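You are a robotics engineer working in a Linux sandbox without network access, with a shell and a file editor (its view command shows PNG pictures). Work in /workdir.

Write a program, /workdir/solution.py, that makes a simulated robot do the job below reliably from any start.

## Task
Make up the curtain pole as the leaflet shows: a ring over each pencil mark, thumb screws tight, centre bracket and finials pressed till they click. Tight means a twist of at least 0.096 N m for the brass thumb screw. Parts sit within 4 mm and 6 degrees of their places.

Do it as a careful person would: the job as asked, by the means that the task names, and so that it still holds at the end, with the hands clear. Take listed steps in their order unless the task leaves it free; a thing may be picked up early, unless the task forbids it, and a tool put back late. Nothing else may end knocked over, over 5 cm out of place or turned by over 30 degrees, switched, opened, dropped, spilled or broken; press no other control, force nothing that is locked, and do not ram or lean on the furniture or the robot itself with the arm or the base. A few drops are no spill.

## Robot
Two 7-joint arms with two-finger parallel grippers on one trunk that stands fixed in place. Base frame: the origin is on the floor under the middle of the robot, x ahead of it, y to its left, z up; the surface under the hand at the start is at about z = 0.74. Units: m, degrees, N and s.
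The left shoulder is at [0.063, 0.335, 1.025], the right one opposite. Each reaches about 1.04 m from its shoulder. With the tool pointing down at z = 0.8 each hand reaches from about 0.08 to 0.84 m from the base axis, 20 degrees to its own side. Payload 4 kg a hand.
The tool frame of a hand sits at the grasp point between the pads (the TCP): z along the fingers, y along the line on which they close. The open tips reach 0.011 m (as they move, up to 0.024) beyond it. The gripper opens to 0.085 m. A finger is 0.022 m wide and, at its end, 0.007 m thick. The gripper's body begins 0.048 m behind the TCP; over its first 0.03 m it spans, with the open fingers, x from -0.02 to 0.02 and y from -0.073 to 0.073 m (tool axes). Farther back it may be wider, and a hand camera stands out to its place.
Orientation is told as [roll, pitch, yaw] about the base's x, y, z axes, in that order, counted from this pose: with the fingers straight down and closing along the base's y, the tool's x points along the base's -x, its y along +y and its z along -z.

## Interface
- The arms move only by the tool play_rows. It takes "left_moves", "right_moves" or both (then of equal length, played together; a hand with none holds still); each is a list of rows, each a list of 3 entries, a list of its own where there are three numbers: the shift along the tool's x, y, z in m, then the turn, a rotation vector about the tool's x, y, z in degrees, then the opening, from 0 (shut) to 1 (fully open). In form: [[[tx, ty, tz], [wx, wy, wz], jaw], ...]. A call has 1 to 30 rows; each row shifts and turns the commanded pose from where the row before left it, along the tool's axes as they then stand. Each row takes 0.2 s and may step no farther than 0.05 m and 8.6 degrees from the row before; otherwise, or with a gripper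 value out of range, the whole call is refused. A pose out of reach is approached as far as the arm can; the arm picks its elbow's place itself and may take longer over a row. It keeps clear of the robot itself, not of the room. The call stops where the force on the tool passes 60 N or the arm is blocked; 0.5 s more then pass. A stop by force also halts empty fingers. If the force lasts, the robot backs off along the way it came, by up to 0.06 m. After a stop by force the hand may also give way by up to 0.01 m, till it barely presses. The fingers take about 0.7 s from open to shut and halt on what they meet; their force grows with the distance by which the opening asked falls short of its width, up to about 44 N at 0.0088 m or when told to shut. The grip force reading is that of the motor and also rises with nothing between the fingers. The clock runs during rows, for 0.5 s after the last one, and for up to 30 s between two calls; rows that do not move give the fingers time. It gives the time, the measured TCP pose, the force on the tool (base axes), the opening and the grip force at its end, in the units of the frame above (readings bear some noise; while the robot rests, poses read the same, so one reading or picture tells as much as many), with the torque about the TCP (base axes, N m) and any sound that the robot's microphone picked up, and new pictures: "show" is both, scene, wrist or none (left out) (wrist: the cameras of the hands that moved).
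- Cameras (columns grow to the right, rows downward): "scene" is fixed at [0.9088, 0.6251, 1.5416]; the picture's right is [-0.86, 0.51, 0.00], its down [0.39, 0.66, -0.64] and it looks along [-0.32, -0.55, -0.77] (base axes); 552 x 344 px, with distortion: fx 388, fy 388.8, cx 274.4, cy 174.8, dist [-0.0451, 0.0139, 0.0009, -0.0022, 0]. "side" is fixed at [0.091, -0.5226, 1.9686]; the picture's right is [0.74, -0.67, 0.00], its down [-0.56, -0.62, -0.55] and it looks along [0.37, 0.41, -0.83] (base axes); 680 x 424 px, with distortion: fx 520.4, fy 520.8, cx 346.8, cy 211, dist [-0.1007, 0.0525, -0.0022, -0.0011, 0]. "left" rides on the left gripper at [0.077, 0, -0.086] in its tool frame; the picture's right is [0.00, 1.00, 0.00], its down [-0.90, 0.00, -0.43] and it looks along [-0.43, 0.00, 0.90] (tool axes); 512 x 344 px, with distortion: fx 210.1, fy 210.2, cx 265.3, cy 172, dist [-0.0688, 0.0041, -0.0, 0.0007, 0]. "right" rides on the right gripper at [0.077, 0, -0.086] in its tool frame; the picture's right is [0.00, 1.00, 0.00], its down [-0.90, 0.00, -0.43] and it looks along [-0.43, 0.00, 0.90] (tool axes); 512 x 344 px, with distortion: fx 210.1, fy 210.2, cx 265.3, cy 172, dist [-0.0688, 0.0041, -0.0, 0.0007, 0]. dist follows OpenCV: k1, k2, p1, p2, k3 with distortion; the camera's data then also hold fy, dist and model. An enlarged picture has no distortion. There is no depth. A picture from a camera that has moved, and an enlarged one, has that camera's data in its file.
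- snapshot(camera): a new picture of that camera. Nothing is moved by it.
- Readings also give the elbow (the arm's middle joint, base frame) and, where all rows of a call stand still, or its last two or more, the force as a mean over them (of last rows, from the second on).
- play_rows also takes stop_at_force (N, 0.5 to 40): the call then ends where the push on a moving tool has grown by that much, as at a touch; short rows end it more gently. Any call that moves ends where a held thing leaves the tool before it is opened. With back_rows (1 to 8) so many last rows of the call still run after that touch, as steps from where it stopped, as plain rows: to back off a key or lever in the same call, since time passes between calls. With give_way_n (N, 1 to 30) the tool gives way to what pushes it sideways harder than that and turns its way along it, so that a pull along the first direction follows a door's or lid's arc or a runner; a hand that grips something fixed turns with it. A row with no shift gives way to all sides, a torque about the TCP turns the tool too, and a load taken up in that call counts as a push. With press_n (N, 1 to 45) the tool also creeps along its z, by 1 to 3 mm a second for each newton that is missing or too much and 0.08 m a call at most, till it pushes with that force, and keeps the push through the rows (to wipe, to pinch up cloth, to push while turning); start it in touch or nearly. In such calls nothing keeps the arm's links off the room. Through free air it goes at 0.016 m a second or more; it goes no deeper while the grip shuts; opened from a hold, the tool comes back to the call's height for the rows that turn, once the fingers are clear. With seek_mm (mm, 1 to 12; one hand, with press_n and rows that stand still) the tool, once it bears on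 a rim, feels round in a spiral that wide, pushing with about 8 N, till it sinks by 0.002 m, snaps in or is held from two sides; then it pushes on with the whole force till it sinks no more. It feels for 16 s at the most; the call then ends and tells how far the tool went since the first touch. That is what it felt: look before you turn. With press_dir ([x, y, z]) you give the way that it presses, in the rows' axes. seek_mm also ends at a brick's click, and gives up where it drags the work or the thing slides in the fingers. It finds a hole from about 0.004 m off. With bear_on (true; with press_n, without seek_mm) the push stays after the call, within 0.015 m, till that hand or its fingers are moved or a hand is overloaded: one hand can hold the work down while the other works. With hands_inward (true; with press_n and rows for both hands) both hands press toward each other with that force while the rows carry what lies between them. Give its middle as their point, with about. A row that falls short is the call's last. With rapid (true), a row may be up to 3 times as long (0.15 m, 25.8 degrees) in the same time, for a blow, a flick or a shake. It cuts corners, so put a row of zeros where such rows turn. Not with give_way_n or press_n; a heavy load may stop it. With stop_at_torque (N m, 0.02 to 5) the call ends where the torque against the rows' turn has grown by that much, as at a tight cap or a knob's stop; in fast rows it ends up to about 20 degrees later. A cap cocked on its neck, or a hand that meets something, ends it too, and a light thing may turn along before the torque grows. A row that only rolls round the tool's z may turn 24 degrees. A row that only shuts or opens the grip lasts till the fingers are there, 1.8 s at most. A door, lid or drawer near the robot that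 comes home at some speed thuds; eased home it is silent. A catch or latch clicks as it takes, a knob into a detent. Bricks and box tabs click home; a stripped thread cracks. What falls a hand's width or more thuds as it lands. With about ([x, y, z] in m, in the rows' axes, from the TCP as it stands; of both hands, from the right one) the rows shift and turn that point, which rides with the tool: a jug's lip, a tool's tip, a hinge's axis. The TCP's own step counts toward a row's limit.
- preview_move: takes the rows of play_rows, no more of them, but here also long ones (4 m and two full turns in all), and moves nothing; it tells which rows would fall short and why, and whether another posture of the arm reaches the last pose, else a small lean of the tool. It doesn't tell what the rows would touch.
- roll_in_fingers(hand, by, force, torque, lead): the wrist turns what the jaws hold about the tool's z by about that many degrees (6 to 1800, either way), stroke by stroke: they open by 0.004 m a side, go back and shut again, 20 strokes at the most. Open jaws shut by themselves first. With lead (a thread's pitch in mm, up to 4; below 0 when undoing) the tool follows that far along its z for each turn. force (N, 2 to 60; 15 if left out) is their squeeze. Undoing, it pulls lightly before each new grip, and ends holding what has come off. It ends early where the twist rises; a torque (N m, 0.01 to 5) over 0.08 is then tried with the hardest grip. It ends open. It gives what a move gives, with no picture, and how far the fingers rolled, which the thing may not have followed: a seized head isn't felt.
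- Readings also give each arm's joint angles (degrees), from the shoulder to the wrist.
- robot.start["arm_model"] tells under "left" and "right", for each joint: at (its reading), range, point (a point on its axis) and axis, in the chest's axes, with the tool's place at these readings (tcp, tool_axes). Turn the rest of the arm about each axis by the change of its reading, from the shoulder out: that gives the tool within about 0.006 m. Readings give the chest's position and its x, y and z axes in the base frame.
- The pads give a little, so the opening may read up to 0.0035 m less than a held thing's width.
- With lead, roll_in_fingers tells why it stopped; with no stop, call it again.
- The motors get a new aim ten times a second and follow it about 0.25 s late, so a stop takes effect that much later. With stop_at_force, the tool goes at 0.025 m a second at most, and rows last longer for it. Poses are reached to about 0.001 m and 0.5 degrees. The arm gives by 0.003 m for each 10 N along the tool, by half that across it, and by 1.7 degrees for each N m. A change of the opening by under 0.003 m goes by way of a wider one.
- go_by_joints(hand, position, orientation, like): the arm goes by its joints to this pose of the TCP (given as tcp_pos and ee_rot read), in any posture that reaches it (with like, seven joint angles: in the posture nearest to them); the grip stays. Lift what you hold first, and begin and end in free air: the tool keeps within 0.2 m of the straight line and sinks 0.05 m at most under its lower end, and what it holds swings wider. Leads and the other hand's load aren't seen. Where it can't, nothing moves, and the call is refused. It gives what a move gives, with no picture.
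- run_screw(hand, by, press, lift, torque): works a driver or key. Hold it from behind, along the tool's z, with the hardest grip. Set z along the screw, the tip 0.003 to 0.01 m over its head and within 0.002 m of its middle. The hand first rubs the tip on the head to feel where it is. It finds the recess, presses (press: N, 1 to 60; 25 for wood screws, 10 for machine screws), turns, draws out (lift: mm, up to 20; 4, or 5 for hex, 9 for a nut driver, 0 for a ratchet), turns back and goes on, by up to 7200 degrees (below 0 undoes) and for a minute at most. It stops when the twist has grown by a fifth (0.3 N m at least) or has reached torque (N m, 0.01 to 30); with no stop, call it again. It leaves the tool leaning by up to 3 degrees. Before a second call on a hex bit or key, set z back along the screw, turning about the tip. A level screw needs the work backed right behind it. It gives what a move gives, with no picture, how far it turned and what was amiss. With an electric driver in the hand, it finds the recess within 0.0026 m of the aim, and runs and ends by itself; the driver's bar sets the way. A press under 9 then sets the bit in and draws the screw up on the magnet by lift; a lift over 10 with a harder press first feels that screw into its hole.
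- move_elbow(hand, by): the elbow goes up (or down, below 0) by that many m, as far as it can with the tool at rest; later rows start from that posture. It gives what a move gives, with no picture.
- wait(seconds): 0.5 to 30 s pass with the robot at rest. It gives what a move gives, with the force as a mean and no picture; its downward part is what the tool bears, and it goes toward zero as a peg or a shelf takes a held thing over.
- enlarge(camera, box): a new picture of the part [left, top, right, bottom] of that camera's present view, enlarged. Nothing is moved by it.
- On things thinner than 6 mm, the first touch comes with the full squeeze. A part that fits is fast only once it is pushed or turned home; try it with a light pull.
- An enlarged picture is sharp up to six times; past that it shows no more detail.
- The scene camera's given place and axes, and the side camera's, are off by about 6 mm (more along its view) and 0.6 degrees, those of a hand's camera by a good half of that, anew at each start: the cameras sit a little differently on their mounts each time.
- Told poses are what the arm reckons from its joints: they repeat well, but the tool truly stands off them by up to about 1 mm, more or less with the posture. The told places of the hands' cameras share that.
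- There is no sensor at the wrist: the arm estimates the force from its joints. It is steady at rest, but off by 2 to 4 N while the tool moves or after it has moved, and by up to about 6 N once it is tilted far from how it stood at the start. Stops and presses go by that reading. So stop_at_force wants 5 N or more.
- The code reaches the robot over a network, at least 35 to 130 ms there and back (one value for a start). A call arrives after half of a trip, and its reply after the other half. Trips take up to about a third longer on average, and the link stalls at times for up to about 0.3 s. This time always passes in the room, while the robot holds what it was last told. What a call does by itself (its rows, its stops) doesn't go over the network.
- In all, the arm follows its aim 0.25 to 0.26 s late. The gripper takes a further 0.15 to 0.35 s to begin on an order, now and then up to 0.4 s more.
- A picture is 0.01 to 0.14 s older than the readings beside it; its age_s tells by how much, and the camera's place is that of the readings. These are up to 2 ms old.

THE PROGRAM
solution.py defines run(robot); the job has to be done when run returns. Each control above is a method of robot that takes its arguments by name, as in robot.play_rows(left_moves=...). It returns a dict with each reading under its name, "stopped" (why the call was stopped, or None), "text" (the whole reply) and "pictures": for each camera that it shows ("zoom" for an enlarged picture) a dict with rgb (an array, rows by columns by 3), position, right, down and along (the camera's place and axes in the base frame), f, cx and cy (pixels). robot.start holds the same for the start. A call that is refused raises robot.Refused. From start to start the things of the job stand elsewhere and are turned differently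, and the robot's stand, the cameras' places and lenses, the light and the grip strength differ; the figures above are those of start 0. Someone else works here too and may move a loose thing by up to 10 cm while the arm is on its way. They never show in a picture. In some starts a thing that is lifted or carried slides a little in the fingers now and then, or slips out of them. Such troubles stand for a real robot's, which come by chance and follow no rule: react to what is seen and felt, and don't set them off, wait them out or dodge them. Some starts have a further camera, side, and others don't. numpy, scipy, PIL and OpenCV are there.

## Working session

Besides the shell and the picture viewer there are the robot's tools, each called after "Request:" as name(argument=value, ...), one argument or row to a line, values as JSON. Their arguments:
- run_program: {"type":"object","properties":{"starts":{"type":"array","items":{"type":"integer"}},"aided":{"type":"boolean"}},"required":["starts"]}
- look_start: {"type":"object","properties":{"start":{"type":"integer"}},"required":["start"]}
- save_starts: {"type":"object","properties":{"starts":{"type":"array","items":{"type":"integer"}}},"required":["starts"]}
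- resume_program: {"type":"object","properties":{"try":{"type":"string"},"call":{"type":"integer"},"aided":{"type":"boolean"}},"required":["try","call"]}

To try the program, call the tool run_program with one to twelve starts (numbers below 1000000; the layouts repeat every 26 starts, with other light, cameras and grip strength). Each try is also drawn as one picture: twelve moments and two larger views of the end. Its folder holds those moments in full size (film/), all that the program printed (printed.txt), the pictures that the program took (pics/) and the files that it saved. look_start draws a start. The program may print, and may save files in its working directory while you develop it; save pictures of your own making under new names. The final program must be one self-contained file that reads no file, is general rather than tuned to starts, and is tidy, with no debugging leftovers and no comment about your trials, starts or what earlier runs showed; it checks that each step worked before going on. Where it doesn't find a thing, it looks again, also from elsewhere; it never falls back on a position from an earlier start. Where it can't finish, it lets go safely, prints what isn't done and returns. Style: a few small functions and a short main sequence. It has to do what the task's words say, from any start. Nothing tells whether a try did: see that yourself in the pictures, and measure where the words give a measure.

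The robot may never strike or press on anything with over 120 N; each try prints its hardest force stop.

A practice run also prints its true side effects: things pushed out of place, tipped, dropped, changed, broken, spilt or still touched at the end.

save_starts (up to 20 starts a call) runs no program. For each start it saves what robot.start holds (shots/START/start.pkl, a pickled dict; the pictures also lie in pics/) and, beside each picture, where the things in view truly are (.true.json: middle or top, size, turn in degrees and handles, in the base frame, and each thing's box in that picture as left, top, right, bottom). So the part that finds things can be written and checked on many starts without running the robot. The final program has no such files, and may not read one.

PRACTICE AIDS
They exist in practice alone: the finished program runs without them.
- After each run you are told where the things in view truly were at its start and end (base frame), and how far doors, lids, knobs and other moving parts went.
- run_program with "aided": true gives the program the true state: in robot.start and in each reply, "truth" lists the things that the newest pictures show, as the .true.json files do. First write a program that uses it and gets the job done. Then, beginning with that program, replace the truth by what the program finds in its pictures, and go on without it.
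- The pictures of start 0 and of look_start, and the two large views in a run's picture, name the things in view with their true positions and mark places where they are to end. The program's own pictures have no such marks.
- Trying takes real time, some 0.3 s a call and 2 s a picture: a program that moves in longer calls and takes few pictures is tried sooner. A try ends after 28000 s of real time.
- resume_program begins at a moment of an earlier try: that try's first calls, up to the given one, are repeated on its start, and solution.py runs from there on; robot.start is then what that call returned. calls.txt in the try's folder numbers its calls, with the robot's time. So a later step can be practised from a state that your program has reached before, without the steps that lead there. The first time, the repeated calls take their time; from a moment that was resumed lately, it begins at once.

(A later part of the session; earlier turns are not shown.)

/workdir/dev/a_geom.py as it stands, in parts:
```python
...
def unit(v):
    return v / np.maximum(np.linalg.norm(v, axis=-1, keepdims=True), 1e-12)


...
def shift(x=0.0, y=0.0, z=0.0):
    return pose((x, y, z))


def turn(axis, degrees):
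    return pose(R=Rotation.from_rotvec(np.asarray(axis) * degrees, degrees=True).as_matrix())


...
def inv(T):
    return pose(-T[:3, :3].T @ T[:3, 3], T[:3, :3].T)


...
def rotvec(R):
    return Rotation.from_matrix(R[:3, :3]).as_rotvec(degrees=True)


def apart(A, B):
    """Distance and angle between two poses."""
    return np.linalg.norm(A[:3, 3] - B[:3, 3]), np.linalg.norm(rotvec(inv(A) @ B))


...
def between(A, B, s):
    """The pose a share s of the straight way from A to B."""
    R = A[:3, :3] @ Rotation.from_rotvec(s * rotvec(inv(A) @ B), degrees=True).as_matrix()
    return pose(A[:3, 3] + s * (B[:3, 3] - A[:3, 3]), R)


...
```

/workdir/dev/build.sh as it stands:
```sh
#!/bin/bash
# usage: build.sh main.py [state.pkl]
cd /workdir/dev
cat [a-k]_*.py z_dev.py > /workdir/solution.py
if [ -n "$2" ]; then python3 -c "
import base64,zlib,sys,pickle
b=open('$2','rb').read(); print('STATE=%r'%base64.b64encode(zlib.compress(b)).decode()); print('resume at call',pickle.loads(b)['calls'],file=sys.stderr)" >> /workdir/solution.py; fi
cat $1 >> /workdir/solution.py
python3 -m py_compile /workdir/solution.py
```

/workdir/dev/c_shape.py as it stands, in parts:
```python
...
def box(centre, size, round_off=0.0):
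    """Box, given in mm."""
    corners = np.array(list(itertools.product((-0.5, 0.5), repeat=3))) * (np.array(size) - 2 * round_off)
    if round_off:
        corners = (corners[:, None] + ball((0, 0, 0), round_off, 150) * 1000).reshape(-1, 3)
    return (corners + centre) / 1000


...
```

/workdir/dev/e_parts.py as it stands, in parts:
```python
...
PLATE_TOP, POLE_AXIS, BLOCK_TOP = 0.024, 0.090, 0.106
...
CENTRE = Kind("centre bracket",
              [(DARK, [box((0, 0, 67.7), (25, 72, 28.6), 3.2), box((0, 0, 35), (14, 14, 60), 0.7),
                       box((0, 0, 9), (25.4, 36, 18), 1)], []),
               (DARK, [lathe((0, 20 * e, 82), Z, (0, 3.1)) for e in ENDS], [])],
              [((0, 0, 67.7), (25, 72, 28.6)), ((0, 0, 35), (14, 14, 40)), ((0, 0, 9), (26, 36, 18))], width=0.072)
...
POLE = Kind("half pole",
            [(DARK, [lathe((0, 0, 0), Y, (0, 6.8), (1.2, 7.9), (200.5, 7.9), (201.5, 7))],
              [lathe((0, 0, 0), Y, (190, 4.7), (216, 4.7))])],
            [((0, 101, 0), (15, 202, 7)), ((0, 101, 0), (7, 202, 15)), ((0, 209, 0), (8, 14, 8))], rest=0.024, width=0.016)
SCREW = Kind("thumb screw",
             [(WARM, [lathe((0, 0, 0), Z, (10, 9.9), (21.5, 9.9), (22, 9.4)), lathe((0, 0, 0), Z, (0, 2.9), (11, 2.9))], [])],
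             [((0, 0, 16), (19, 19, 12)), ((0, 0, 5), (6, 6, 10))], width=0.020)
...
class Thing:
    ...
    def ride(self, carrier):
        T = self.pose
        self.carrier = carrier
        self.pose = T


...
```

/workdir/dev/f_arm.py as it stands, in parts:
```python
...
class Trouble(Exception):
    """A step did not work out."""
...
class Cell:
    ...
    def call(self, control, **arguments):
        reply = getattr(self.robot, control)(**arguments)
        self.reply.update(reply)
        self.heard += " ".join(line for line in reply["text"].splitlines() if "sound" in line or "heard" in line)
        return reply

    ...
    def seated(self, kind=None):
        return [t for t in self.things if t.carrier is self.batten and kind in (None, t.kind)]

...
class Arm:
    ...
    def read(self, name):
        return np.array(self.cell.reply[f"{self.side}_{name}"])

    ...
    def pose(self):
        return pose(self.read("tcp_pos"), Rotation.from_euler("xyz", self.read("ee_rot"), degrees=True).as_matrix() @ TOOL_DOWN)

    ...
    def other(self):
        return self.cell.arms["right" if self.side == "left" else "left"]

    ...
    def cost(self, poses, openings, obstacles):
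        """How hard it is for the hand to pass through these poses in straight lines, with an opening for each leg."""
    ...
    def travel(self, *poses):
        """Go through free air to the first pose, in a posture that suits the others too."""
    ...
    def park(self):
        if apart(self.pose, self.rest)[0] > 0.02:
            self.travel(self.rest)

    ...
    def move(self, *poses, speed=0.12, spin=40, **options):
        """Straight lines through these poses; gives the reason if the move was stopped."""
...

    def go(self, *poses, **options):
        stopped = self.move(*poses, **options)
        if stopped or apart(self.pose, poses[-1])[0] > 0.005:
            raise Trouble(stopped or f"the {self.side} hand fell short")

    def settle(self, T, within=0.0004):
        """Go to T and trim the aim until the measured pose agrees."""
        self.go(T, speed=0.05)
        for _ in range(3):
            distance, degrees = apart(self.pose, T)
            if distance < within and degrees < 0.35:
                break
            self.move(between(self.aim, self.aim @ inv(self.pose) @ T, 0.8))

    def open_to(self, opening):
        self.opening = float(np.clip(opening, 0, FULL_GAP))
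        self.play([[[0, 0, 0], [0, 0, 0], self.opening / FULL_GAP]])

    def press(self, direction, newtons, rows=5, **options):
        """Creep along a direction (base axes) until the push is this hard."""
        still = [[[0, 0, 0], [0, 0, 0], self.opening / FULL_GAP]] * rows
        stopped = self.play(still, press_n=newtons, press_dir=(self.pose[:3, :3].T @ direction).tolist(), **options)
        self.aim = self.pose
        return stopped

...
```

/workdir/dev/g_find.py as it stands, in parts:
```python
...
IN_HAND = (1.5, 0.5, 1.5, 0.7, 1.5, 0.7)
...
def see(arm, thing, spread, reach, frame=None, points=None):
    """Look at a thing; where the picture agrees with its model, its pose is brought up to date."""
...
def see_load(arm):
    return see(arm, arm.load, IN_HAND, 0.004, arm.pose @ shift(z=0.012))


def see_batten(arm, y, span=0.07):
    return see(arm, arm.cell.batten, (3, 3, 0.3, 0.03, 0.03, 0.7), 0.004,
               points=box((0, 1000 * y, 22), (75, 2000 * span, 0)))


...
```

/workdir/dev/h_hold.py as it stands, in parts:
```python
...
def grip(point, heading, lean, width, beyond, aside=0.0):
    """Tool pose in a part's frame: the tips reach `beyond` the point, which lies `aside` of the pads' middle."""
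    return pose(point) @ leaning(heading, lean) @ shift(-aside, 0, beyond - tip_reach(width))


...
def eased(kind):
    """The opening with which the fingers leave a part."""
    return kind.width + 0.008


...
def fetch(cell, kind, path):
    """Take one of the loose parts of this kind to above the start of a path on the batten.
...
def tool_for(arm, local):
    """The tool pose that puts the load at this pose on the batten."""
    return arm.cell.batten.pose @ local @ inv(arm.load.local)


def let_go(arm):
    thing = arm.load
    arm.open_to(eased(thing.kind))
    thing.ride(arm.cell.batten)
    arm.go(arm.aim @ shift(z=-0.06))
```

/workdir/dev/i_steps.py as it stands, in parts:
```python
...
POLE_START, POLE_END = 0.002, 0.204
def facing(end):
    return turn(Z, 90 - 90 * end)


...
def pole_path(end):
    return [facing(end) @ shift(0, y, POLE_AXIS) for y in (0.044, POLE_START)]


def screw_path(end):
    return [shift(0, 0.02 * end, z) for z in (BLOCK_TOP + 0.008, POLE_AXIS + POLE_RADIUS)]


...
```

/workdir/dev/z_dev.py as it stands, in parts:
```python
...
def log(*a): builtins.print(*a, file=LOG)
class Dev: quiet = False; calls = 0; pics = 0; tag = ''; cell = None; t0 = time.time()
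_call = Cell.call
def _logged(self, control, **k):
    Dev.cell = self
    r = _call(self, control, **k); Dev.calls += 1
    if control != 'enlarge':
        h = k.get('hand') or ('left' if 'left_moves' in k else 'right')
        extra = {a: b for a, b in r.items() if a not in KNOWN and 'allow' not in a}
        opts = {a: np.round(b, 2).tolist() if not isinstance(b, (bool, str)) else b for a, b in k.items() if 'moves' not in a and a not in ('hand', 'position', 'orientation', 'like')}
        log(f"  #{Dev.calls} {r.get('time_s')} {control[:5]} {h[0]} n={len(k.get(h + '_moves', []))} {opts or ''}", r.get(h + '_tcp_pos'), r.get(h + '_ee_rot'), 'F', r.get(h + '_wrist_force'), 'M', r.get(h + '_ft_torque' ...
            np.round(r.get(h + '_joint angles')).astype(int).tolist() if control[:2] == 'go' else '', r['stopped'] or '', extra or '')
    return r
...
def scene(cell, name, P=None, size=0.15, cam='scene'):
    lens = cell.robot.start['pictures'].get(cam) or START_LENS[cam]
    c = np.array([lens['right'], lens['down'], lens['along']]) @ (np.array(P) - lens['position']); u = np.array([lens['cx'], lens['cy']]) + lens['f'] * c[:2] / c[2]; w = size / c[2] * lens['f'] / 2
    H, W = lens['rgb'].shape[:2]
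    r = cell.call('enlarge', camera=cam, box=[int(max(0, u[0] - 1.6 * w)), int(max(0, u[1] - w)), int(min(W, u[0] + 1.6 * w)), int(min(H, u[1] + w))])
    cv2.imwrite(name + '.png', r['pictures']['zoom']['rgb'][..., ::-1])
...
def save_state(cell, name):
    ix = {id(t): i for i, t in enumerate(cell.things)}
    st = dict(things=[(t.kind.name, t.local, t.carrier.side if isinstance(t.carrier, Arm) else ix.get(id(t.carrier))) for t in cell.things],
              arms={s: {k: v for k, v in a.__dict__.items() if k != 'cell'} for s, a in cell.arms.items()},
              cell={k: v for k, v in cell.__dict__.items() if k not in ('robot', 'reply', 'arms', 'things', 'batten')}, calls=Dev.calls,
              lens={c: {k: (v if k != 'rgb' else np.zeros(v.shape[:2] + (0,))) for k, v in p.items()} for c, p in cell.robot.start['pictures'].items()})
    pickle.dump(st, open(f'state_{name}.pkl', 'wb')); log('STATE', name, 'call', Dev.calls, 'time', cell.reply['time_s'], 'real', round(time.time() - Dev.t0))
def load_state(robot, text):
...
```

```bash
cd /workdir; cut -c1-230 runs/012_start0/log.txt
```

```text
  #1 None snaps r n=0 {'camera': 'scene'} None None F None M None g None None   {'taken': ''}
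  #2 None snaps r n=0 {'camera': 'side'} None None F None M None g None None   {'taken': ''}
  #3 None snaps r n=0 {'camera': 'left'} None None F None M None g None None   {'taken': ''}
  #4 None snaps r n=0 {'camera': 'right'} None None F None M None g None None   {'taken': ''}
['batten', 'half pole', 'end bracket', 'half pole', 'end bracket', 'ring', 'ring', 'ring', 'ring', 'ring', 'ring', 'centre bracket', 'thumb screw', 'finial', 'thumb screw', 'finial', 'pole cradle', 'ring rack']
  #5 7.8 go_by l n=0  [0.5998, 0.3801, 1.0403] [-0.1, 21.9, 180.0] F [1.4, 2.2, -0.6] M [-0.33, 0.26, 0.17] g 0.085 0.2 [-36, 23, -43, 89, 20, 52, -11]  
  #6 15.2 go_by r n=0  [0.5997, -0.3798, 1.04] [0.1, 21.9, -179.8] F [0.0, 0.6, 0.1] M [-0.2, -0.04, -0.06] g 0.085 0.1 [-8, 18, -2, 90, -3, 50, 8]  
  #7 18.2 go_by l n=0  [0.7438, 0.1474, 0.8702] [0.1, 29.7, 179.3] F [0.7, 2.8, -1.2] M [-0.25, 0.1, -0.09] g 0.085 0.0 [5, 49, -26, 78, 51, 36, -54]  
  #9 22.6 go_by l n=0  [0.7317, 0.2114, 0.8685] [-0.2, 49.9, 128.8] F [1.4, 2.6, 0.8] M [-0.18, 0.24, -0.2] g 0.085 0.1 [-14, 50, -12, 89, 109, -35, -62]  
  #11 30.6 go_by l n=0  [0.664, 0.1492, 0.8593] [-0.1, 64.8, 178.9] F [2.0, 1.0, -2.3] M [0.06, 0.17, -0.03] g 0.085 0.1 [20, 50, -11, 121, -32, -61, 13]  
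  #13 34.8 go_by l n=0  [0.7245, 0.0891, 0.8686] [0.1, 50.2, -136.0] F [2.6, 3.1, -0.3] M [-0.08, 0.57, 0.1] g 0.085 0.1 [26, 66, -33, 59, -97, -82, 63]  
  #15 43.4 go_by l n=0  [0.5999, 0.3804, 1.0401] [0.1, 22.2, -179.9] F [2.0, 1.2, 0.4] M [-0.09, 0.44, 0.18] g 0.085 0.0 [-24, 20, -24, 90, 8, 50, -1]  
  #16 47.0 go_by r n=0  [0.7414, 0.0277, 0.8701] [0.1, 30.1, 179.2] F [-0.2, -1.2, 0.5] M [0.16, -0.22, 0.04] g 0.085 0.1 [35, 56, 1, 57, 23, 44, -49]  
  #18 51.5 go_by r n=0  [0.7275, -0.0363, 0.8686] [0.0, 49.9, -131.1] F [0.5, 0.3, -1.4] M [0.19, -0.06, 0.02] g 0.085 0.0 [5, 50, -13, 89, 91, -19, -60]  
  #20 60.0 go_by r n=0  [0.6625, 0.0292, 0.859] [-0.3, 65.1, 179.0] F [2.2, 0.8, 1.0] M [-0.11, 0.08, -0.26] g 0.085 0.0 [35, 57, -21, 98, -59, -63, 35]  
  #22 66.6 go_by r n=0  [0.6, -0.3794, 1.0401] [0.0, 22.1, -180.0] F [0.3, 0.2, -0.1] M [0.14, -0.07, -0.08] g 0.085 0.1 [-25, 20, -25, 90, 9, 50, -2]  
cal 0.9714514407684098 [[ 0.9999  0.0113  0.      0.7819]
 [-0.0113  0.9999 -0.0002  0.0879]
 [-0.      0.0002  1.      0.7398]
 [ 0.      0.      0.      1.    ]] [array([[-0.0055, -0.9014, -0.433 ,  0.0792],
       [ 1.    , -0.0027, -0.0069, -0.0017],
       [ 0.0051, -0.433 ,  0.9014, -0.083 ],
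       [ 0.    ,  0.    ,  0.    ,  1.    ]]), array([[-0.0035, -0.9049, -0.4257,  0.0763],
       [ 1.    , -0.0012, -0.0058, -0.    ],
       [ 0.0047, -0.4257,  0.9048, -0.0909],
       [ 0.    ,  0.    ,  0.    ,  1.    ]])]
STATE cal call 22 time 66.6 real 68
  #23 70.7 go_by r n=0  [0.6344, -0.4099, 0.8674] [-0.1, 32.0, 136.8] F [-0.2, -1.2, 0.4] M [0.25, -0.17, -0.04] g 0.085 0.1 [25, 39, 32, 103, 10, 20, -55]  
  #24 71.5 play_ r n=1  [0.6343, -0.41, 0.8672] [0.0, 32.0, 136.9] F [0.2, -1.3, 0.2] M [0.26, -0.1, -0.09] g 0.085 0.0   {'left_mean force': [-0.09, 1.09, 0.14], 'right_mean force': [0.05, -1.2, 0.27]}
    fit centre bracket ['p0025'] d=[ 0.35  1.1  -0.13] r=[-0.02 -0.02 -0.2 ] q=0.87 n=280 at [ 0.6613 -0.4339  0.7399]
  #26 72.5 play_ r n=1  [0.6344, -0.4099, 0.8673] [-0.1, 32.0, 136.8] F [0.1, -1.2, 0.2] M [0.27, -0.12, -0.07] g 0.085 0.1   {'left_mean force': [0.08, 1.24, 0.15], 'right_mean force': [0.16, -1.21, 0.15]}
  #27 73.3 play_ r n=1  [0.642, -0.4157, 0.8497] [0.0, 32.0, 136.8] F [-1.4, -0.1, -0.3] M [0.02, -0.22, -0.03] g 0.085 0.0   
  #28 74.9 play_ r n=5  [0.6611, -0.4344, 0.8073] [0.0, 32.0, 136.9] F [-0.7, -0.5, 1.6] M [0.18, 0.0, -0.18] g 0.085 0.2   
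  #29 75.6 play_ r n=1  [0.6615, -0.4335, 0.8085] [-0.1, 32.0, 136.8] F [-0.7, -0.8, 1.3] M [0.25, -0.16, -0.36] g 0.085 0.0   
  #30 76.4 play_ r n=1  [0.6616, -0.4336, 0.8075] [0.0, 32.0, 136.9] F [-0.6, -1.1, 2.0] M [0.35, -0.05, -0.25] g 0.085 0.1   
  #31 77.2 play_ r n=1  [0.6609, -0.4347, 0.8076] [0.0, 32.0, 136.9] F [-0.4, -0.6, 1.6] M [0.32, 0.0, -0.34] g 0.085 0.0   
    fit centre bracket ['p0032'] d=[ 0.28  0.08 -0.11] r=[ 0.01  0.01 -0.05] q=0.84 n=270 at [ 0.6616 -0.4338  0.7398]
  #33 78.2 play_ r n=1  [0.6616, -0.4335, 0.8079] [-0.1, 32.0, 136.8] F [-0.5, -1.2, 1.4] M [0.29, 0.09, -0.23] g 0.085 0.0   
  #34 79.0 play_ r n=1  [0.6614, -0.4335, 0.8076] [0.0, 32.0, 136.9] F [-0.5, -0.9, 1.6] M [0.28, 0.09, -0.27] g 0.085 0.0   
  #35 79.8 play_ r n=1  [0.6623, -0.4349, 0.8078] [-0.1, 32.0, 136.3] F [-0.3, -0.2, 1.9] M [0.21, 0.09, -0.15] g 0.085 0.1   
  #36 80.6 play_ r n=1  [0.6612, -0.4337, 0.8065] [0.0, 32.0, 136.9] F [-0.1, 0.2, 1.3] M [0.18, 0.05, -0.07] g 0.085 0.1   
  #37 82.6 play_ r n=1  [0.6612, -0.434, 0.8068] [0.1, 32.0, 136.9] F [-0.1, 0.3, 1.5] M [0.15, 0.02, -0.09] g 0.0722 43.7   {'left_mean force': [0.36, 2.03, -1.8], 'right_mean force': [-0.19, 0.19, 1.37]}
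    fit centre bracket ['p0038'] d=[ 0.4   0.24 -0.06] r=[0.   0.   0.41] q=0.83 n=243 at [ 0.662  -0.4336  0.7397]
  #39 84.1 play_ r n=4  [0.6617, -0.4341, 0.8671] [0.0, 31.9, 136.9] F [0.0, -0.8, -2.9] M [0.08, -0.08, -0.27] g 0.0722 44.3   
  #40 87.9 go_by r n=0  [0.7817, 0.0878, 0.8935] [0.1, 32.1, 179.7] F [-0.5, -1.2, -2.2] M [-0.03, 0.0, 0.01] g 0.0722 44.1 [40, 66, 11, 31, 10, 58, -41]  
    fit centre bracket ['p0041'] d=[-0.32 -0.03  0.24] r=[-0.08 -0.06  0.07] q=0.89 n=229 at [0.7819 0.0887 0.826 ]
    fit batten ['p0042'] d=[0.7  0.47 0.15] r=[ 0.   -0.   -0.07] q=0.98 n=281 at [0.7826 0.0883 0.7399]
  #43 89.2 play_ r n=2  [0.782, 0.0871, 0.8532] [0.1, 32.2, 179.1] F [-0.2, -0.4, -1.9] M [0.08, 0.1, -0.13] g 0.0722 43.9   
    fit centre bracket ['p0044'] d=[-0.76 -0.27 -0.15] r=[-0.08  0.06 -0.08] q=0.88 n=232 at [0.7817 0.0881 0.7854]
    fit batten ['p0045'] d=[-0.56 -0.29 -0.07] r=[-0.    0.    0.08] q=1.00 n=241 at [0.782  0.0881 0.7398]
  #46 90.2 play_ r n=1  [0.7827, 0.0866, 0.8537] [0.1, 32.1, 179.1] F [-0.1, -0.5, -2.5] M [0.13, 0.07, -0.01] g 0.0722 43.5   
STATE centre_over call 46 time 90.2 real 100
  #48 92.3 play_ r n=6 {'stop_at_force': 8} [0.7828, 0.0873, 0.842] [0.1, 32.0, 179.1] F [1.5, 0.2, -1.8] M [-0.14, 0.26, -0.16] g 0.0722 43.4  stopped in row 6 (right hand): the force on the tool changed by as much as was asked; 
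[[ 1.      0.0012 -0.0002  0.0002]
 [-0.0012  1.      0.0026  0.0003]
 [ 0.0002 -0.0026  1.      0.0344]
 [ 0.      0.      0.      1.    ]]
  #50 94.2 play_ r n=5 {'press_n': 10, 'press_dir': [-0.53, -0.0, 0.85]} [0.7826, 0.0874, 0.841] [0.0, 32.3, 179.1] F [-1.8, -0.4, 6.8] M [-0.28, 0.24, -0.18] g 0.0722 43.4   {'left_mean force': [1.8, 2.14, -0.14], 'right_mean for
time_s: 94.2
left_tcp_pos: [0.5999, 0.38, 1.04]
left_ee_rot: [0.1, 22.2, -179.9]
left_wrist_force: [0.8, 1.6, 1.0]
left_mean force: [1.8, 2.14, -0.14]
left_ft_torque: [-0.24, 0.16, 0.04]
left_finger_gap: 0.085
left_grip_force: 0.0
left_joint angles: [-24.0, 19.6, -23.7, 90.0, 8.5, 50.0, -1.2]
left_elbow: [0.1842, 0.392, 1.4219]
right_tcp_pos: [0.7826, 0.0874, 0.841]
right_ee_rot: [0.0, 32.3, 179.1]
right_wrist_force: [-1.8, -0.4, 6.8]
right_mean force: [-2.21, -1.22, 5.15]
right_ft_torque: [-0.28, 0.24, -0.18]
right_finger_gap: 0.0722
right_grip_force: 43.4
right_joint angles: [40.0, 68.9, 12.2, 34.9, 10.6, 51.5, -43.9]
right_elbow: [0.364, -0.081, 1.175]
right joints allow a turn about the tool's z of: [140.0, -230.0]
chest position: [-0.0004, -0.0, 1.0247]
chest axes: [[1.0, 0.0, 0.0002], [0.0, 1.0, 0.0], [-0.0002, 0.0, 1.0]] [[ 1.      0.0003 -0.0055  0.0004]
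 [-0.0003  1.      0.0012  0.0005]
 [ 0.0055 -0.0012  1.      0.0334]
 [ 0.      0.      0.      1.    ]]
  #51 95.7 play_ r n=5 {'press_n': 20, 'press_dir': [-0.53, 0.0, 0.85]} [0.7828, 0.0872, 0.8297] [-0.1, 32.8, 179.1] F [-8.2, -5.7, 14.5] M [0.19, -0.13, -0.07] g 0.0722 43.4   {'left_mean force': [0.56, 1.03, 0.24], 'right_mean f
time_s: 95.7
left_tcp_pos: [0.5996, 0.3799, 1.0403]
left_ee_rot: [0.1, 22.2, -179.9]
left_wrist_force: [0.1, 0.8, 0.4]
left_mean force: [0.56, 1.03, 0.24]
left_ft_torque: [-0.12, 0.05, 0.08]
left_finger_gap: 0.085
left_grip_force: 0.0
left_joint angles: [-24.0, 19.6, -23.7, 90.0, 8.5, 50.0, -1.2]
left_elbow: [0.1842, 0.392, 1.4219]
right_tcp_pos: [0.7828, 0.0872, 0.8297]
right_ee_rot: [-0.1, 32.8, 179.1]
right_wrist_force: [-8.2, -5.7, 14.5]
right_mean force: [-5.29, -3.71, 9.1]
right_ft_torque: [0.19, -0.13, -0.07]
right_finger_gap: 0.0722
right_grip_force: 43.4
right_joint angles: [40.4, 69.2, 12.7, 36.7, 10.9, 49.0, -44.8]
right_elbow: [0.3641, -0.079, 1.173]
right joints allow a turn about the tool's z of: [140.0, -230.0]
chest position: [-0.0007, -0.0001, 1.0247]
chest axes: [[1.0, 0.0, 0.0006], [0.0, 1.0, 0.0002], [-0.0006, -0.0002, 1.0]]
heard: snap [[ 0.9999 -0.0006 -0.0142  0.0012]
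 [ 0.0006  1.     -0.0003  0.0004]
 [ 0.0142  0.0002  0.9999  0.0221]
 [ 0.      0.      0.      1.    ]]
  #52 97.3 play_ r n=5 {'press_n': 30, 'press_dir': [-0.54, 0.0, 0.84]} [0.7856, 0.088, 0.8251] [-0.3, 33.7, 178.8] F [-6.7, -5.4, 22.1] M [-0.15, -0.06, -0.08] g 0.0722 44.1   {'left_mean force': [0.7, 1.04, -0.35], 'right_mean f
time_s: 97.3
left_tcp_pos: [0.5994, 0.3799, 1.0404]
left_ee_rot: [0.1, 22.2, -179.9]
left_wrist_force: [-0.5, 1.0, -0.9]
left_mean force: [0.7, 1.04, -0.35]
left_ft_torque: [-0.17, -0.07, 0.03]
left_finger_gap: 0.085
left_grip_force: 0.1
left_joint angles: [-24.0, 19.6, -23.7, 90.0, 8.5, 49.9, -1.2]
left_elbow: [0.1842, 0.392, 1.4219]
right_tcp_pos: [0.7856, 0.088, 0.8251]
right_ee_rot: [-0.3, 33.7, 178.8]
right_wrist_force: [-6.7, -5.4, 22.1]
right_mean force: [-9.7, -6.78, 21.87]
right_ft_torque: [-0.15, -0.06, -0.08]
right_finger_gap: 0.0722
right_grip_force: 44.1
right_joint angles: [40.7, 69.5, 13.3, 37.5, 11.3, 47.3, -45.7]
right_elbow: [0.363, -0.077, 1.1707]
right joints allow a turn about the tool's z of: [140.0, -230.0]
chest position: [-0.0007, -0.0001, 1.0247]
chest axes: [[1.0, 0.0, 0.0008], [0.0, 1.0, 0.0002], [-0.0008, -0.0002, 1.0]] [[ 0.9995  0.0027 -0.0299  0.0051]
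 [-0.0028  1.     -0.003   0.0014]
 [ 0.0299  0.0031  0.9995  0.0175]
 [ 0.      0.      0.      1.    ]]
  #53 98.9 play_ r n=5 {'press_n': 2, 'press_dir': [-0.55, 0.0, 0.83]} [0.7855, 0.088, 0.8253] [-0.3, 33.0, 178.9] F [3.0, -0.4, 2.1] M [0.31, -0.32, -0.05] g 0.0722 42.7   {'left_mean force': [-0.05, 1.22, 0.45], 'right_mean forc
  #54 100.7 play_ r n=1  [0.7855, 0.088, 0.8254] [-0.3, 33.0, 178.9] F [-0.4, -1.2, 0.6] M [0.21, 0.01, -0.06] g 0.0803 0.0   {'left_mean force': [0.38, 0.93, 0.77], 'right_mean force': [-0.28, -1.15, 0.49]}
  #55 102.0 play_ r n=3  [0.7514, 0.0874, 0.8727] [-0.1, 31.9, 179.1] F [0.8, -1.2, 0.7] M [0.09, 0.17, -0.12] g 0.0803 0.2   
    fit batten ['p0056'] d=[1.58 1.28 0.26] r=[-0.   -0.   -0.06] q=0.96 n=533 at [0.7836 0.0893 0.7401]
    fit centre bracket ['p0057'] d=[-2.14 -1.13  5.33] r=[ 0.23 -0.42  0.08] q=1.00 n=377 at [0.7855 0.0896 0.7632]
[[ 0.9997 -0.0006 -0.0251  0.0019]
 [ 0.0004  1.     -0.0072  0.0003]
 [ 0.0251  0.0072  0.9997  0.0231]
 [ 0.      0.      0.      1.    ]]
STATE centre call 58 time 102.0 real 124
END real 124 calls 58 pics 16
```

```bash
cd /workdir/dev; cat >> h_hold.py <<'E'


def hold_down(arm):
    """Press the batten onto the table with shut fingers, and keep pressing."""
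    cell = arm.cell
    spot = cell.batten.pose @ shift(-0.02, 0.135 * arm.out, 0.022)
    options = [spot @ grip((0, 0, 0), heading * arm.out, lean, 0, 0, -0.011)
               for lean in (50, 40, 60) for heading in (0, -20, 20, -40)]
    moves = [[T @ shift(z=-0.06), shift(z=0.004) @ T] for T in options]
    obstacles = cell.obstacles([cell.batten])
    above, near = min(moves, key=lambda move: arm.cost(move, [0], obstacles))
    arm.open_to(0)
    arm.travel(above, near)
    arm.go(near)
    arm.press(unit(-Z - near[2, 2] * near[:3, 2]), 25, rows=3, bear_on=True)


def stop_holding(arm):
    arm.go(shift(z=0.02) @ arm.aim, shift(z=0.02) @ arm.aim @ shift(z=-0.05))
E
python3 - <<'E'
s=open('h_hold.py').read()
s=s.replace('''def let_go(arm):
    thing = arm.load
    arm.open_to(eased(thing.kind))
    thing.ride(arm.cell.batten)
''','''def let_go(arm, local):
    thing = arm.load
    arm.open_to(eased(thing.kind))
    thing.carrier, thing.local = arm.cell.batten, local
''')
open('h_hold.py','w').write(s)
s=open('f_arm.py').read()
s=s.replace('''" ".join(line for line in reply["text"].splitlines() if "sound" in line or "heard" in line)''','''reply.get("heard", "")''')
open('f_arm.py','w').write(s)
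s=open('z_dev.py').read()
s=s.replace("and 'allow' not in a}","and 'allow' not in a and 'mean' not in a}")
s=s.replace("""        log(f"  #{Dev.calls} {r.get('time_s')} {control[:5]} {h[0]} n={len(k.get(h + '_moves', []))} {opts or ''}", r.get(h + '_tcp_pos'), r.get(h + '_ee_rot'), 'F', r.get(h + '_wrist_force'), 'M', r.get(h + '_ft_torque'), 'g', r.get(h + '_finger_gap'), r.get(h + '_grip_force'),
""","""        c = lambda v: str(v).replace(',', '')
        opts.pop('press_dir', 0)
        log(f"  #{Dev.calls} {r.get('time_s')} {control[:2]} {h[0]}{len(k.get(h + '_moves', []))} {opts or ''}", c(r.get(h + '_tcp_pos')), c(r.get(h + '_ee_rot')), 'F', c(r.get(h + '_mean force', r.get(h + '_wrist_force'))), 'M' + c(r.get(h + '_ft_torque')) if Dev.torque else '', 'g', r.get(h + '_finger_gap'), r.get(h + '_grip_force'),
""").replace("class Dev: ","class Dev: torque = False; ").replace("if control != 'enlarge':","if control not in ('enlarge', 'snapshot'):")
s+='''def where(cell,thing):
    T=inv(cell.batten.pose)@thing.pose; log('    AT',thing.kind.name,np.round(T[:3,3]*1000,1),'y',np.round(T[:3,1],3),'z',np.round(T[:3,2],3))
'''
open('z_dev.py','w').write(s)
E
cat > m_2.py <<'E'
@guarded
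def run(robot):
    cell=load_state(robot,STATE)
    c=cell.seated(CENTRE)[0]; c.local=shift(z=PLATE_TOP)
    R=cell.arms['right']; R.go(shift(z=0.02)@R.aim); T0=R.aim
    for d in [0.0005]*4+[-0.0005]*4+[0,0]+[0.002,-0.002]*2:
        R.move(shift(y=d)@R.aim); log('   cmd',np.round((R.aim[:3,3]-T0[:3,3])*1000,2),'got',np.round((R.pose[:3,3]-T0[:3,3])*1000,2),np.round(rotvec(R.pose@inv(T0)),1))
    R.park()
    for end in (1,-1):
        arm,thing,path=fetch(cell,POLE,pole_path(end))
        hold_down(arm.other)
        near=box((0,30,0),(16,60,16))
        see(arm,thing,IN_HAND,0.004,arm.pose@shift(z=0.012),near); see_batten(arm,0.04*end); see(arm,c,(.5,.5,.5,.3,.3,.3),0.002)
        arm.go(tool_for(arm,path[0]))
        see(arm,thing,IN_HAND,0.004,arm.pose@shift(z=0.012),near); see_batten(arm,0.04*end); see(arm,c,(.5,.5,.5,.3,.3,.3),0.002)
        arm.settle(tool_for(arm,path[0])); where(cell,thing)
        save_state(cell,f'pole_over{end}')
        P=cell.batten.pose[:3,3]+(0,0.03*end,0.09)
        scene(cell,f's0{end}',P,0.1)
        d=-end*cell.batten.pose[:3,1]
        for n in (6,12,18):
            arm.press(d,n); where(cell,thing)
        arm.press(d,1)
        let_go(arm,path[-1]); see_batten(arm,0.08*end); see(arm,thing,(2,4,2,1,0,1),0.004); where(cell,thing)
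        scene(cell,f's1{end}',P,0.3)
        stop_holding(arm.other)
        save_state(cell,f'pole{end}')
E
./build.sh m_2.py ../runs/012_start0/state_centre.pkl; tail -3 ../runs/012_start0/calls.txt | cut -c1-200
```

```text
56 102.1 s enlarge
57 102.3 s enlarge
58 102.4 s enlargeresume at call 58
```

Request:
resume_program(
  try="012_start0",
  call=58,
)

```text
start 0: the program ran to its end; ended at 163 s after 55 calls; force stops 0; side effects: none; picture: runs/013_start0/film.png
truly, at the start (base frame, m): oak batten middle [0.783, 0.087, 0.758], turned -91.0 degrees; half pole middle [0.586, -0.022, 0.764], turned -162.0 degrees; end bracket middle [0.855, 0.058, 0.779], turned -6.0 degrees; half pole middle [0.637, -0.011, 0.764], turned -162.0 degrees; end bracket middle [0.644, -0.224, 0.779], turned 24.0 degrees; brass curtain ring middle [0.585, 0.444, 0.778], turned -91.0 degrees; brass curtain ring middle [0.584, 0.41, 0.778], turned -91.0 degrees; brass curtain ring middle [0.584, 0.376, 0.778], turned -91.0 degrees; brass curtain ring middle [0.583, 0.342, 0.778], turned -91.0 degrees; brass curtain ring middle [0.583, 0.308, 0.778], turned -91.0 degrees; brass curtain ring middle [0.582, 0.274, 0.778], turned -91.0 degrees; centre bracket middle [0.661, -0.435, 0.781], turned -133.0 degrees; brass thumb screw middle [0.578, 0.217, 0.751], turned 67.0 degrees; brass ball finial middle [0.704, -0.262, 0.765], turned -95.0 degrees; brass thumb screw middle [0.716, 0.28, 0.751], turned 172.0 degrees; brass ball finial middle [0.764, -0.284, 0.765], turned 104.0 degrees
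truly, at the end (base frame, m): oak batten middle [0.784, 0.088, 0.758], turned -91.0 degrees; half pole middle [0.786, 0.2, 0.827], turned 169.0 degrees; end bracket middle [0.855, 0.058, 0.779], turned -6.0 degrees; half pole middle [0.637, -0.012, 0.764], turned -162.0 degrees; end bracket middle [0.644, -0.224, 0.779], turned 24.0 degrees; brass curtain ring middle [0.585, 0.444, 0.778], turned -91.0 degrees; brass curtain ring middle [0.584, 0.41, 0.778], turned -91.0 degrees; brass curtain ring middle [0.584, 0.376, 0.778], turned -91.0 degrees; brass curtain ring middle [0.583, 0.342, 0.778], turned -91.0 degrees; brass curtain ring middle [0.583, 0.308, 0.778], turned -91.0 degrees; brass curtain ring middle [0.582, 0.274, 0.778], turned -91.0 degrees; centre bracket middle [0.784, 0.088, 0.805], turned -91.0 degrees; brass thumb screw middle [0.578, 0.217, 0.751], turned 67.0 degrees; brass ball finial middle [0.704, -0.262, 0.765], turned -95.0 degrees; brass thumb screw middle [0.716, 0.28, 0.751], turned 172.0 degrees; brass ball finial middle [0.764, -0.284, 0.765], turned 104.0 degrees
^^^^^^^^^^^^^^^^^^^^^^^^^^^^^^^^^^^^^^^^^^^^^^^^^^
  File "solution.py", line 723, in go
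    raise Trouble(stopped or f"the {self.side} hand fell short")
<run_path>.Trouble: the right hand fell short
```

```bash
cd /workdir; cut -c1-200 runs/013_start0/log.txt | awk 'NR>30 || /cmd/'
```

```text
   cmd [0.  0.5 0. ] got [-1.62 -0.61 -2.62] [-0.1  1.2  0.1]
   cmd [0. 1. 0.] got [-1.12  0.29 -2.62] [-0.1  1.2  0.1]
   cmd [0.  1.5 0. ] got [-1.12  0.19 -2.92] [-0.1  1.2  0.1]
   cmd [0. 2. 0.] got [-1.52  1.69 -2.72] [-0.1  1.2  0.1]
   cmd [0.  1.5 0. ] got [-1.12  0.39 -3.02] [-0.1  1.2  0.1]
   cmd [0. 1. 0.] got [-1.12  0.49 -2.82] [-0.1  1.2  0.1]
   cmd [0.  0.5 0. ] got [-1.72 -0.51 -3.12] [-0.1  1.2  0.1]
   cmd [0. 0. 0.] got [-1.62 -0.41 -2.72] [-0.1  1.2  0.1]
   cmd [0. 0. 0.] got [-1.72 -0.51 -2.82] [-0.1  1.2  0.1]
   cmd [0. 0. 0.] got [-1.72 -0.51 -2.82] [-0.1  1.2  0.1]
   cmd [0. 2. 0.] got [-1.52  1.59 -2.42] [-0.1  1.2  0.1]
   cmd [0. 0. 0.] got [-1.72 -1.01 -2.52] [-0.1  1.2  0.1]
   cmd [0. 2. 0.] got [-1.62  1.59 -2.32] [-0.1  1.2  0.1]
   cmd [0. 0. 0.] got [-1.82 -1.31 -2.62] [-0.1  1.2  0.1]
  #75 121.5 go l0  [0.5846 -0.0174 0.8482] [0.0 15.1 108.1] F [-0.4 1.9 1.8]  g 0.085 0.1 [10, 52, -37, 76, 25, 49, 25]  
  #76 123.6 pl l1  [0.5846 -0.0172 0.8472] [-0.1 15.1 108.1] F [-0.36 2.26 1.77]  g 0.0503 0.1   
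    fit half pole ['p0077'] d=[-0.12  1.25 -0.01] r=[-0.  -0.  -0.5] q=0.74 n=137 at [ 0.6193 -0.1235  0.764 ]
  #78 125.1 pl l1  [0.584 -0.0181 0.8471] [0.0 15.1 108.1] F [0.85 0.82 1.88]  g 0.0304 0.1   
  #79 125.9 pl l1  [0.5867 -0.0212 0.8286] [0.0 15.0 107.5] F [-0.8 1.5 0.4]  g 0.0304 0.1   
  #80 127.5 pl l5  [0.5909 -0.0333 0.7797] [0.0 15.1 107.5] F [0.2 0.8 3.8]  g 0.0304 0.1   
    fit half pole ['p0081'] d=[-0.12  0.04 -0.01] r=[-0.   -0.   -0.21] q=0.58 n=154 at [ 0.6191 -0.1234  0.764 ]
  #82 128.4 pl l1  [0.5909 -0.0334 0.7797] [0.0 15.1 107.6] F [1.1 0.8 2.7]  g 0.0304 0.2   
  #83 129.8 pl l1  [0.5911 -0.0332 0.7797] [-0.1 15.1 107.1] F [1.4 0.16 2.65]  g 0.0156 43.8   
    fit half pole ['p0084'] d=[-0.7  -0.2  -0.01] r=[-0.   -0.   -0.84] q=0.74 n=93 at [ 0.6184 -0.1236  0.764 ]
  #85 131.4 pl l4  [0.591 -0.0336 0.8401] [0.0 15.1 107.1] F [1.3 1.2 -1.4]  g 0.0156 43.8   
  #86 135.4 go l0  [0.7523 0.2276 0.9901] [-10.3 14.5 86.7] F [0.7 0.5 0.4]  g 0.0156 43.8 [-5, 53, -24, 39, 6, 79, 84]  
  #87 136.7 go l0  [0.7822 0.2278 0.8853] [-10.3 14.6 86.7] F [-0.7 0.1 1.9]  g 0.0156 44.1 [-5, 62, -23, 40, 7, 69, 86]  
  #88 138.3 pl r1  [0.6006 -0.3797 1.0402] [0.1 22.1 -179.9] F [-0.35 -0.47 -0.77]  g 0.0 35.5   
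  #89 143.3 go r0  [0.7091 -0.0887 0.8133] [0.4 60.2 -140.3] F [1.7 0.2 -0.9]  g 0.0 35.3 [-6, 59, -24, 105, 29, -34, 10]  
  #90 144.5 pl r3  [0.75 -0.0554 0.7875] [0.3 60.1 -140.3] F [0.5 -0.4 -0.7]  g 0.0 34.7   
  #91 145.7 pl r3 {'press_n': 25, 'bear_on': True} [0.7554 -0.0519 0.7828] [0.7 60.9 -140.0] F [-2.77 -2.46 6.66]  g 0.0 33.9   {'right_still pressing with': 25}
    fit half pole ['p0092'] d=[ 0.65  0.49 -0.  ] r=[-0.15  0.19  0.32] q=0.78 n=138 at [0.7823 0.1329 0.8704]
    fit batten ['p0093'] d=[ 0.62 -0.08 -0.  ] r=[ 0.   -0.   -0.05] q=0.99 n=314 at [0.7842 0.0892 0.7401]
    fit centre bracket ['p0094'] d=[ 0.03 -0.01 -0.07] r=[ 0.03 -0.18  0.06] q=0.95 n=192 at [0.7842 0.0892 0.764 ]
  #95 147.9 pl l2  [0.7831 0.228 0.8446] [-10.7 14.9 87.3] F [1.4 0.9 -0.6]  g 0.0156 43.6   {'right_still pressing with': 25}
    fit half pole ['p0096'] d=[1.19 0.07 0.37] r=[ 0.04  0.21 -0.18] q=0.79 n=139 at [0.7846 0.1316 0.8297]
    fit batten ['p0097'] d=[-0.23 -0.02 -0.02] r=[0.   0.   0.03] q=1.00 n=331 at [0.784  0.0892 0.7401]
    fit centre bracket ['p0098'] d=[ 0.09  0.03 -0.01] r=[ 0.08 -0.03  0.06] q=0.97 n=185 at [0.7841 0.0892 0.764 ]
  #99 149.2 pl l1  [0.7834 0.2298 0.8466] [-10.4 14.7 87.4] F [1.0 0.3 1.1]  g 0.0156 43.6   {'right_still pressing with': 25}
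  #100 149.9 pl l1  [0.7824 0.2292 0.8439] [-10.3 14.6 87.4] F [2.2 0.4 -0.7]  g 0.0156 43.8   {'right_still pressing with': 25}
  #101 150.7 pl l1  [0.7831 0.2294 0.8455] [-11.1 14.4 87.3] F [2.5 3.7 0.0]  g 0.0156 44.2   {'right_still pressing with': 25}
  #102 151.7 pl l1  [0.7825 0.2291 0.8455] [-10.4 14.6 87.4] F [0.2 1.8 -0.1]  g 0.0156 43.8   {'right_still pressing with': 25}
    AT half pole [-0.6 43.6 90. ] y [ 0.002  1.    -0.   ] z [-0.172  0.     0.985]
STATE pole_over1 call 102 time 151.7 real 173
  #104 153.4 pl l5 {'press_n': 6} [0.7832 0.2208 0.8457] [-10.4 14.6 87.4] F [0.95 1.89 0.15]  g 0.0156 44.1   {'right_still pressing with': 25}
    AT half pole [ 0.2 35.3 90.2] y [ 0.002  1.    -0.   ] z [-0.172  0.     0.985]
  #105 154.9 pl l5 {'press_n': 12} [0.7827 0.2055 0.8454] [-10.4 14.6 87.3] F [0.14 2.5 0.27]  g 0.0156 44.0   {'right_still pressing with': 25}
    AT half pole [-0.3 20.  89.9] y [ 0.003  1.    -0.   ] z [-0.172  0.001  0.985]
  #106 156.7 pl l5 {'press_n': 18} [0.7824 0.1858 0.8456] [-10.4 14.4 87.4] F [-0.3 3.93 0.13]  g 0.0156 44.0   {'right_still pressing with': 25}
    AT half pole [-0.2  0.4 89.8] y [0.002 1.    0.003] z [-0.172 -0.003  0.985]
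  #107 158.3 pl l5 {'press_n': 1} [0.782 0.1882 0.8451] [-10.4 14.8 87.5] F [-0.87 3.09 0.86]  g 0.0156 43.9   {'right_still pressing with': 25}
  #108 160.0 pl l1  [0.7824 0.1884 0.8456] [-10.5 14.7 87.5] F [0.66 1.92 1.4]  g 0.0246 0.0   {'right_still pressing with': 25}
  #109 161.4 pl l3  [0.7722 0.2037 0.9028] [-10.5 14.7 87.6] F [1.9 1.1 0.3]  g 0.0246 0.2   {'right_still pressing with': 25}
    fit batten ['p0110'] d=[0.52 0.15 0.13] r=[ 0.   -0.    0.02] q=1.00 n=322 at [0.7845 0.0894 0.7402]
    fit half pole ['p0111'] d=[ 0.02 -0.28 -0.1 ] r=[-0.03 -0.   -0.59] q=0.63 n=118 at [0.7846 0.0911 0.8301]
    AT half pole [ 0.   1.7 89.9] y [0.01  1.    0.001] z [-0.174  0.     0.985]
  #113 163.1 pl r4  [0.7231 -0.0772 0.8084] [0.3 59.9 -140.5] F [1.6 0.2 -1.3]  g 0.0 35.4   
Traceback (most recent call last):
  File "solution.py", line 1062, in run
    try: body(robot)
         ~~~~^^^^^^^
  File "solution.py", line 1122, in run
    stop_holding(arm.other)
    ~~~~~~~~~~~~^^^^^^^^^^^
  File "solution.py", line 961, in stop_holding
    arm.go(shift(z=0.02) @ arm.aim, shift(z=0.02) @ arm.aim @ shift(z=-0.05))
    ~~~~~~^^^^^^^^^^^^^^^^^^^^^^^^^^^^^^^^^^^^^^^^^^^^^^^^^^^^^^^^^^^^^^^^^^^
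  File "solution.py", line 723, in go
    raise Trouble(stopped or f"the {self.side} hand fell short")
<run_path>.Trouble: the right hand fell short

END real 198 calls 113 pics 11
```

```bash
cd /workdir/dev; python3 - <<'E'
s=open('f_arm.py').read()
i=s.index("    def go(self"); j=s.index("    def open_to")
s=s[:i]+'''    def go(self, *poses, **options):
        """A move through free air."""
        stopped = self.move(*poses, **options)
        distance, degrees = apart(self.pose, self.aim)
        if distance > 0.0018 or degrees > 0.9:
            self.aim = self.pose
        if stopped or distance > 0.015:
            raise Trouble(stopped or f"the {self.side} hand fell short")

    def settle(self, T):
        """Go to T and trim the aim until the measured pose agrees."""
        if apart(self.pose, T)[0] > 0.002:
            self.go(T, speed=0.06)
        for _ in range(4):
            distance, degrees = apart(self.pose, T)
            if distance < 0.00055 and degrees < 0.5:
                break
            self.move(between(self.aim, self.aim @ inv(self.pose) @ T, 0.6))

'''+s[j:]
open('f_arm.py','w').write(s)
s=open('z_dev.py').read()
s=s.replace("and 'mean' not in a}","and 'mean' not in a and 'still' not in a}")
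open('z_dev.py','w').write(s)
E
cat > m_3.py <<'E'
@guarded
def run(robot):
    cell=load_state(robot,STATE)
    c=cell.seated(CENTRE)[0]; arm=cell.arms['left']; thing=arm.load
    arm.move(arm.aim@shift(0.03,0,0.008),speed=0.03); arm.press(-cell.batten.pose[:3,1],12,rows=8); where(cell,thing);arm.press(-cell.batten.pose[:3,1],1)
    let_go(arm,facing(1)@shift(0,POLE_START,POLE_AXIS)); stop_holding(arm.other)
    for end in (-1,):
        arm,thing,path=fetch(cell,POLE,pole_path(end))
        hold_down(arm.other)
        near=box((0,30,0),(16,60,16))
        arm.go(tool_for(arm,path[0]))
        see(arm,thing,IN_HAND,0.004,arm.pose@shift(z=0.012),near); see_batten(arm,0.04*end); see(arm,c,(.5,.5,.5,.3,.3,.3),0.002)
        arm.settle(tool_for(arm,path[0])); where(cell,thing)
        d=-end*cell.batten.pose[:3,1]
        arm.move(tool_for(arm,path[-1]@shift(y=-0.005)),speed=0.025,stop_at_force=10); where(cell,thing)
        arm.press(d,12,rows=5); where(cell,thing)
        arm.press(d,1); where(cell,thing)
        let_go(arm,path[-1]); stop_holding(arm.other); arm.other.park(); arm.park()
    save_state(cell,'poles')
    end=1
    path=[T@turn(Z,40) for T in screw_path(end)]+[screw_path(end)[-1]@turn(Z,a) for a in (20,0,-20,-40)]
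    arm,thing,path=fetch(cell,SCREW,path)
    arm.go(tool_for(arm,path[0]))
    see_load(arm); see_batten(arm,0); see(arm,c,(.5,.5,.5,.3,.3,.3),0.002)
    arm.settle(tool_for(arm,path[0])); where(cell,thing)
    save_state(cell,'screw_over')
    P=cell.batten.pose[:3,3]+(0,0.02*end,0.11)
    scene(cell,'s0',P,0.08)
    Dev.torque=True
    arm.move(tool_for(arm,path[1]),speed=0.01,stop_at_force=5); where(cell,thing)
    scene(cell,'s1',P,0.08)
    see_load(arm); where(cell,thing)
    save_state(cell,'screw_in')
E
./build.sh m_3.py ../runs/013_start0/state_pole_over1.pkl; tail -2 ../runs/013_start0/calls.txt | cut -c1-200
```

```text
112 161.7 s enlarge
113 163.1 s play_rowsresume at call 102
```

Request:
resume_program(
  try="013_start0",
  call=102,
)

```text
start 0: the program ran to its end; ended at 161 s after 6 calls; force stops 0; side effects: none; picture: runs/014_start0/film.png
truly, at the start (base frame, m): oak batten middle [0.783, 0.087, 0.758], turned -91.0 degrees; half pole middle [0.586, -0.022, 0.764], turned -162.0 degrees; end bracket middle [0.855, 0.058, 0.779], turned -6.0 degrees; half pole middle [0.637, -0.011, 0.764], turned -162.0 degrees; end bracket middle [0.644, -0.224, 0.779], turned 24.0 degrees; brass curtain ring middle [0.585, 0.444, 0.778], turned -91.0 degrees; brass curtain ring middle [0.584, 0.41, 0.778], turned -91.0 degrees; brass curtain ring middle [0.584, 0.376, 0.778], turned -91.0 degrees; brass curtain ring middle [0.583, 0.342, 0.778], turned -91.0 degrees; brass curtain ring middle [0.583, 0.308, 0.778], turned -91.0 degrees; brass curtain ring middle [0.582, 0.274, 0.778], turned -91.0 degrees; centre bracket middle [0.661, -0.435, 0.781], turned -133.0 degrees; brass thumb screw middle [0.578, 0.217, 0.751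], turned 67.0 degrees; brass ball finial middle [0.704, -0.262, 0.765], turned -95.0 degrees; brass thumb screw middle [0.716, 0.28, 0.751], turned 172.0 degrees; brass ball finial middle [0.764, -0.284, 0.765], turned 104.0 degrees
truly, at the end (base frame, m): oak batten middle [0.784, 0.088, 0.758], turned -91.0 degrees; half pole middle [0.787, 0.199, 0.827], turned 169.0 degrees; end bracket middle [0.855, 0.058, 0.779], turned -6.0 degrees; half pole middle [0.637, -0.012, 0.764], turned -162.0 degrees; end bracket middle [0.644, -0.224, 0.779], turned 24.0 degrees; brass curtain ring middle [0.585, 0.444, 0.778], turned -91.0 degrees; brass curtain ring middle [0.584, 0.41, 0.778], turned -91.0 degrees; brass curtain ring middle [0.584, 0.376, 0.778], turned -91.0 degrees; brass curtain ring middle [0.583, 0.342, 0.778], turned -91.0 degrees; brass curtain ring middle [0.583, 0.308, 0.778], turned -91.0 degrees; brass curtain ring middle [0.582, 0.274, 0.778], turned -91.0 degrees; centre bracket middle [0.784, 0.088, 0.805], turned -91.0 degrees; brass thumb screw middle [0.578, 0.217, 0.751], turned 67.0 degrees; brass ball finial middle [0.704, -0.262, 0.765], turned -95.0 degrees; brass thumb screw middle [0.716, 0.28, 0.751], turned 172.0 degrees; brass ball finial middle [0.764, -0.284, 0.765], turned 104.0 degrees
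^^^^^^^^^^^^^^^^^^^^^^^^^^^^^^^^^^^^^^^^^^^^^^^^^^
  File "solution.py", line 727, in go
    raise Trouble(stopped or f"the {self.side} hand fell short")
<run_path>.Trouble: the right hand fell short
```

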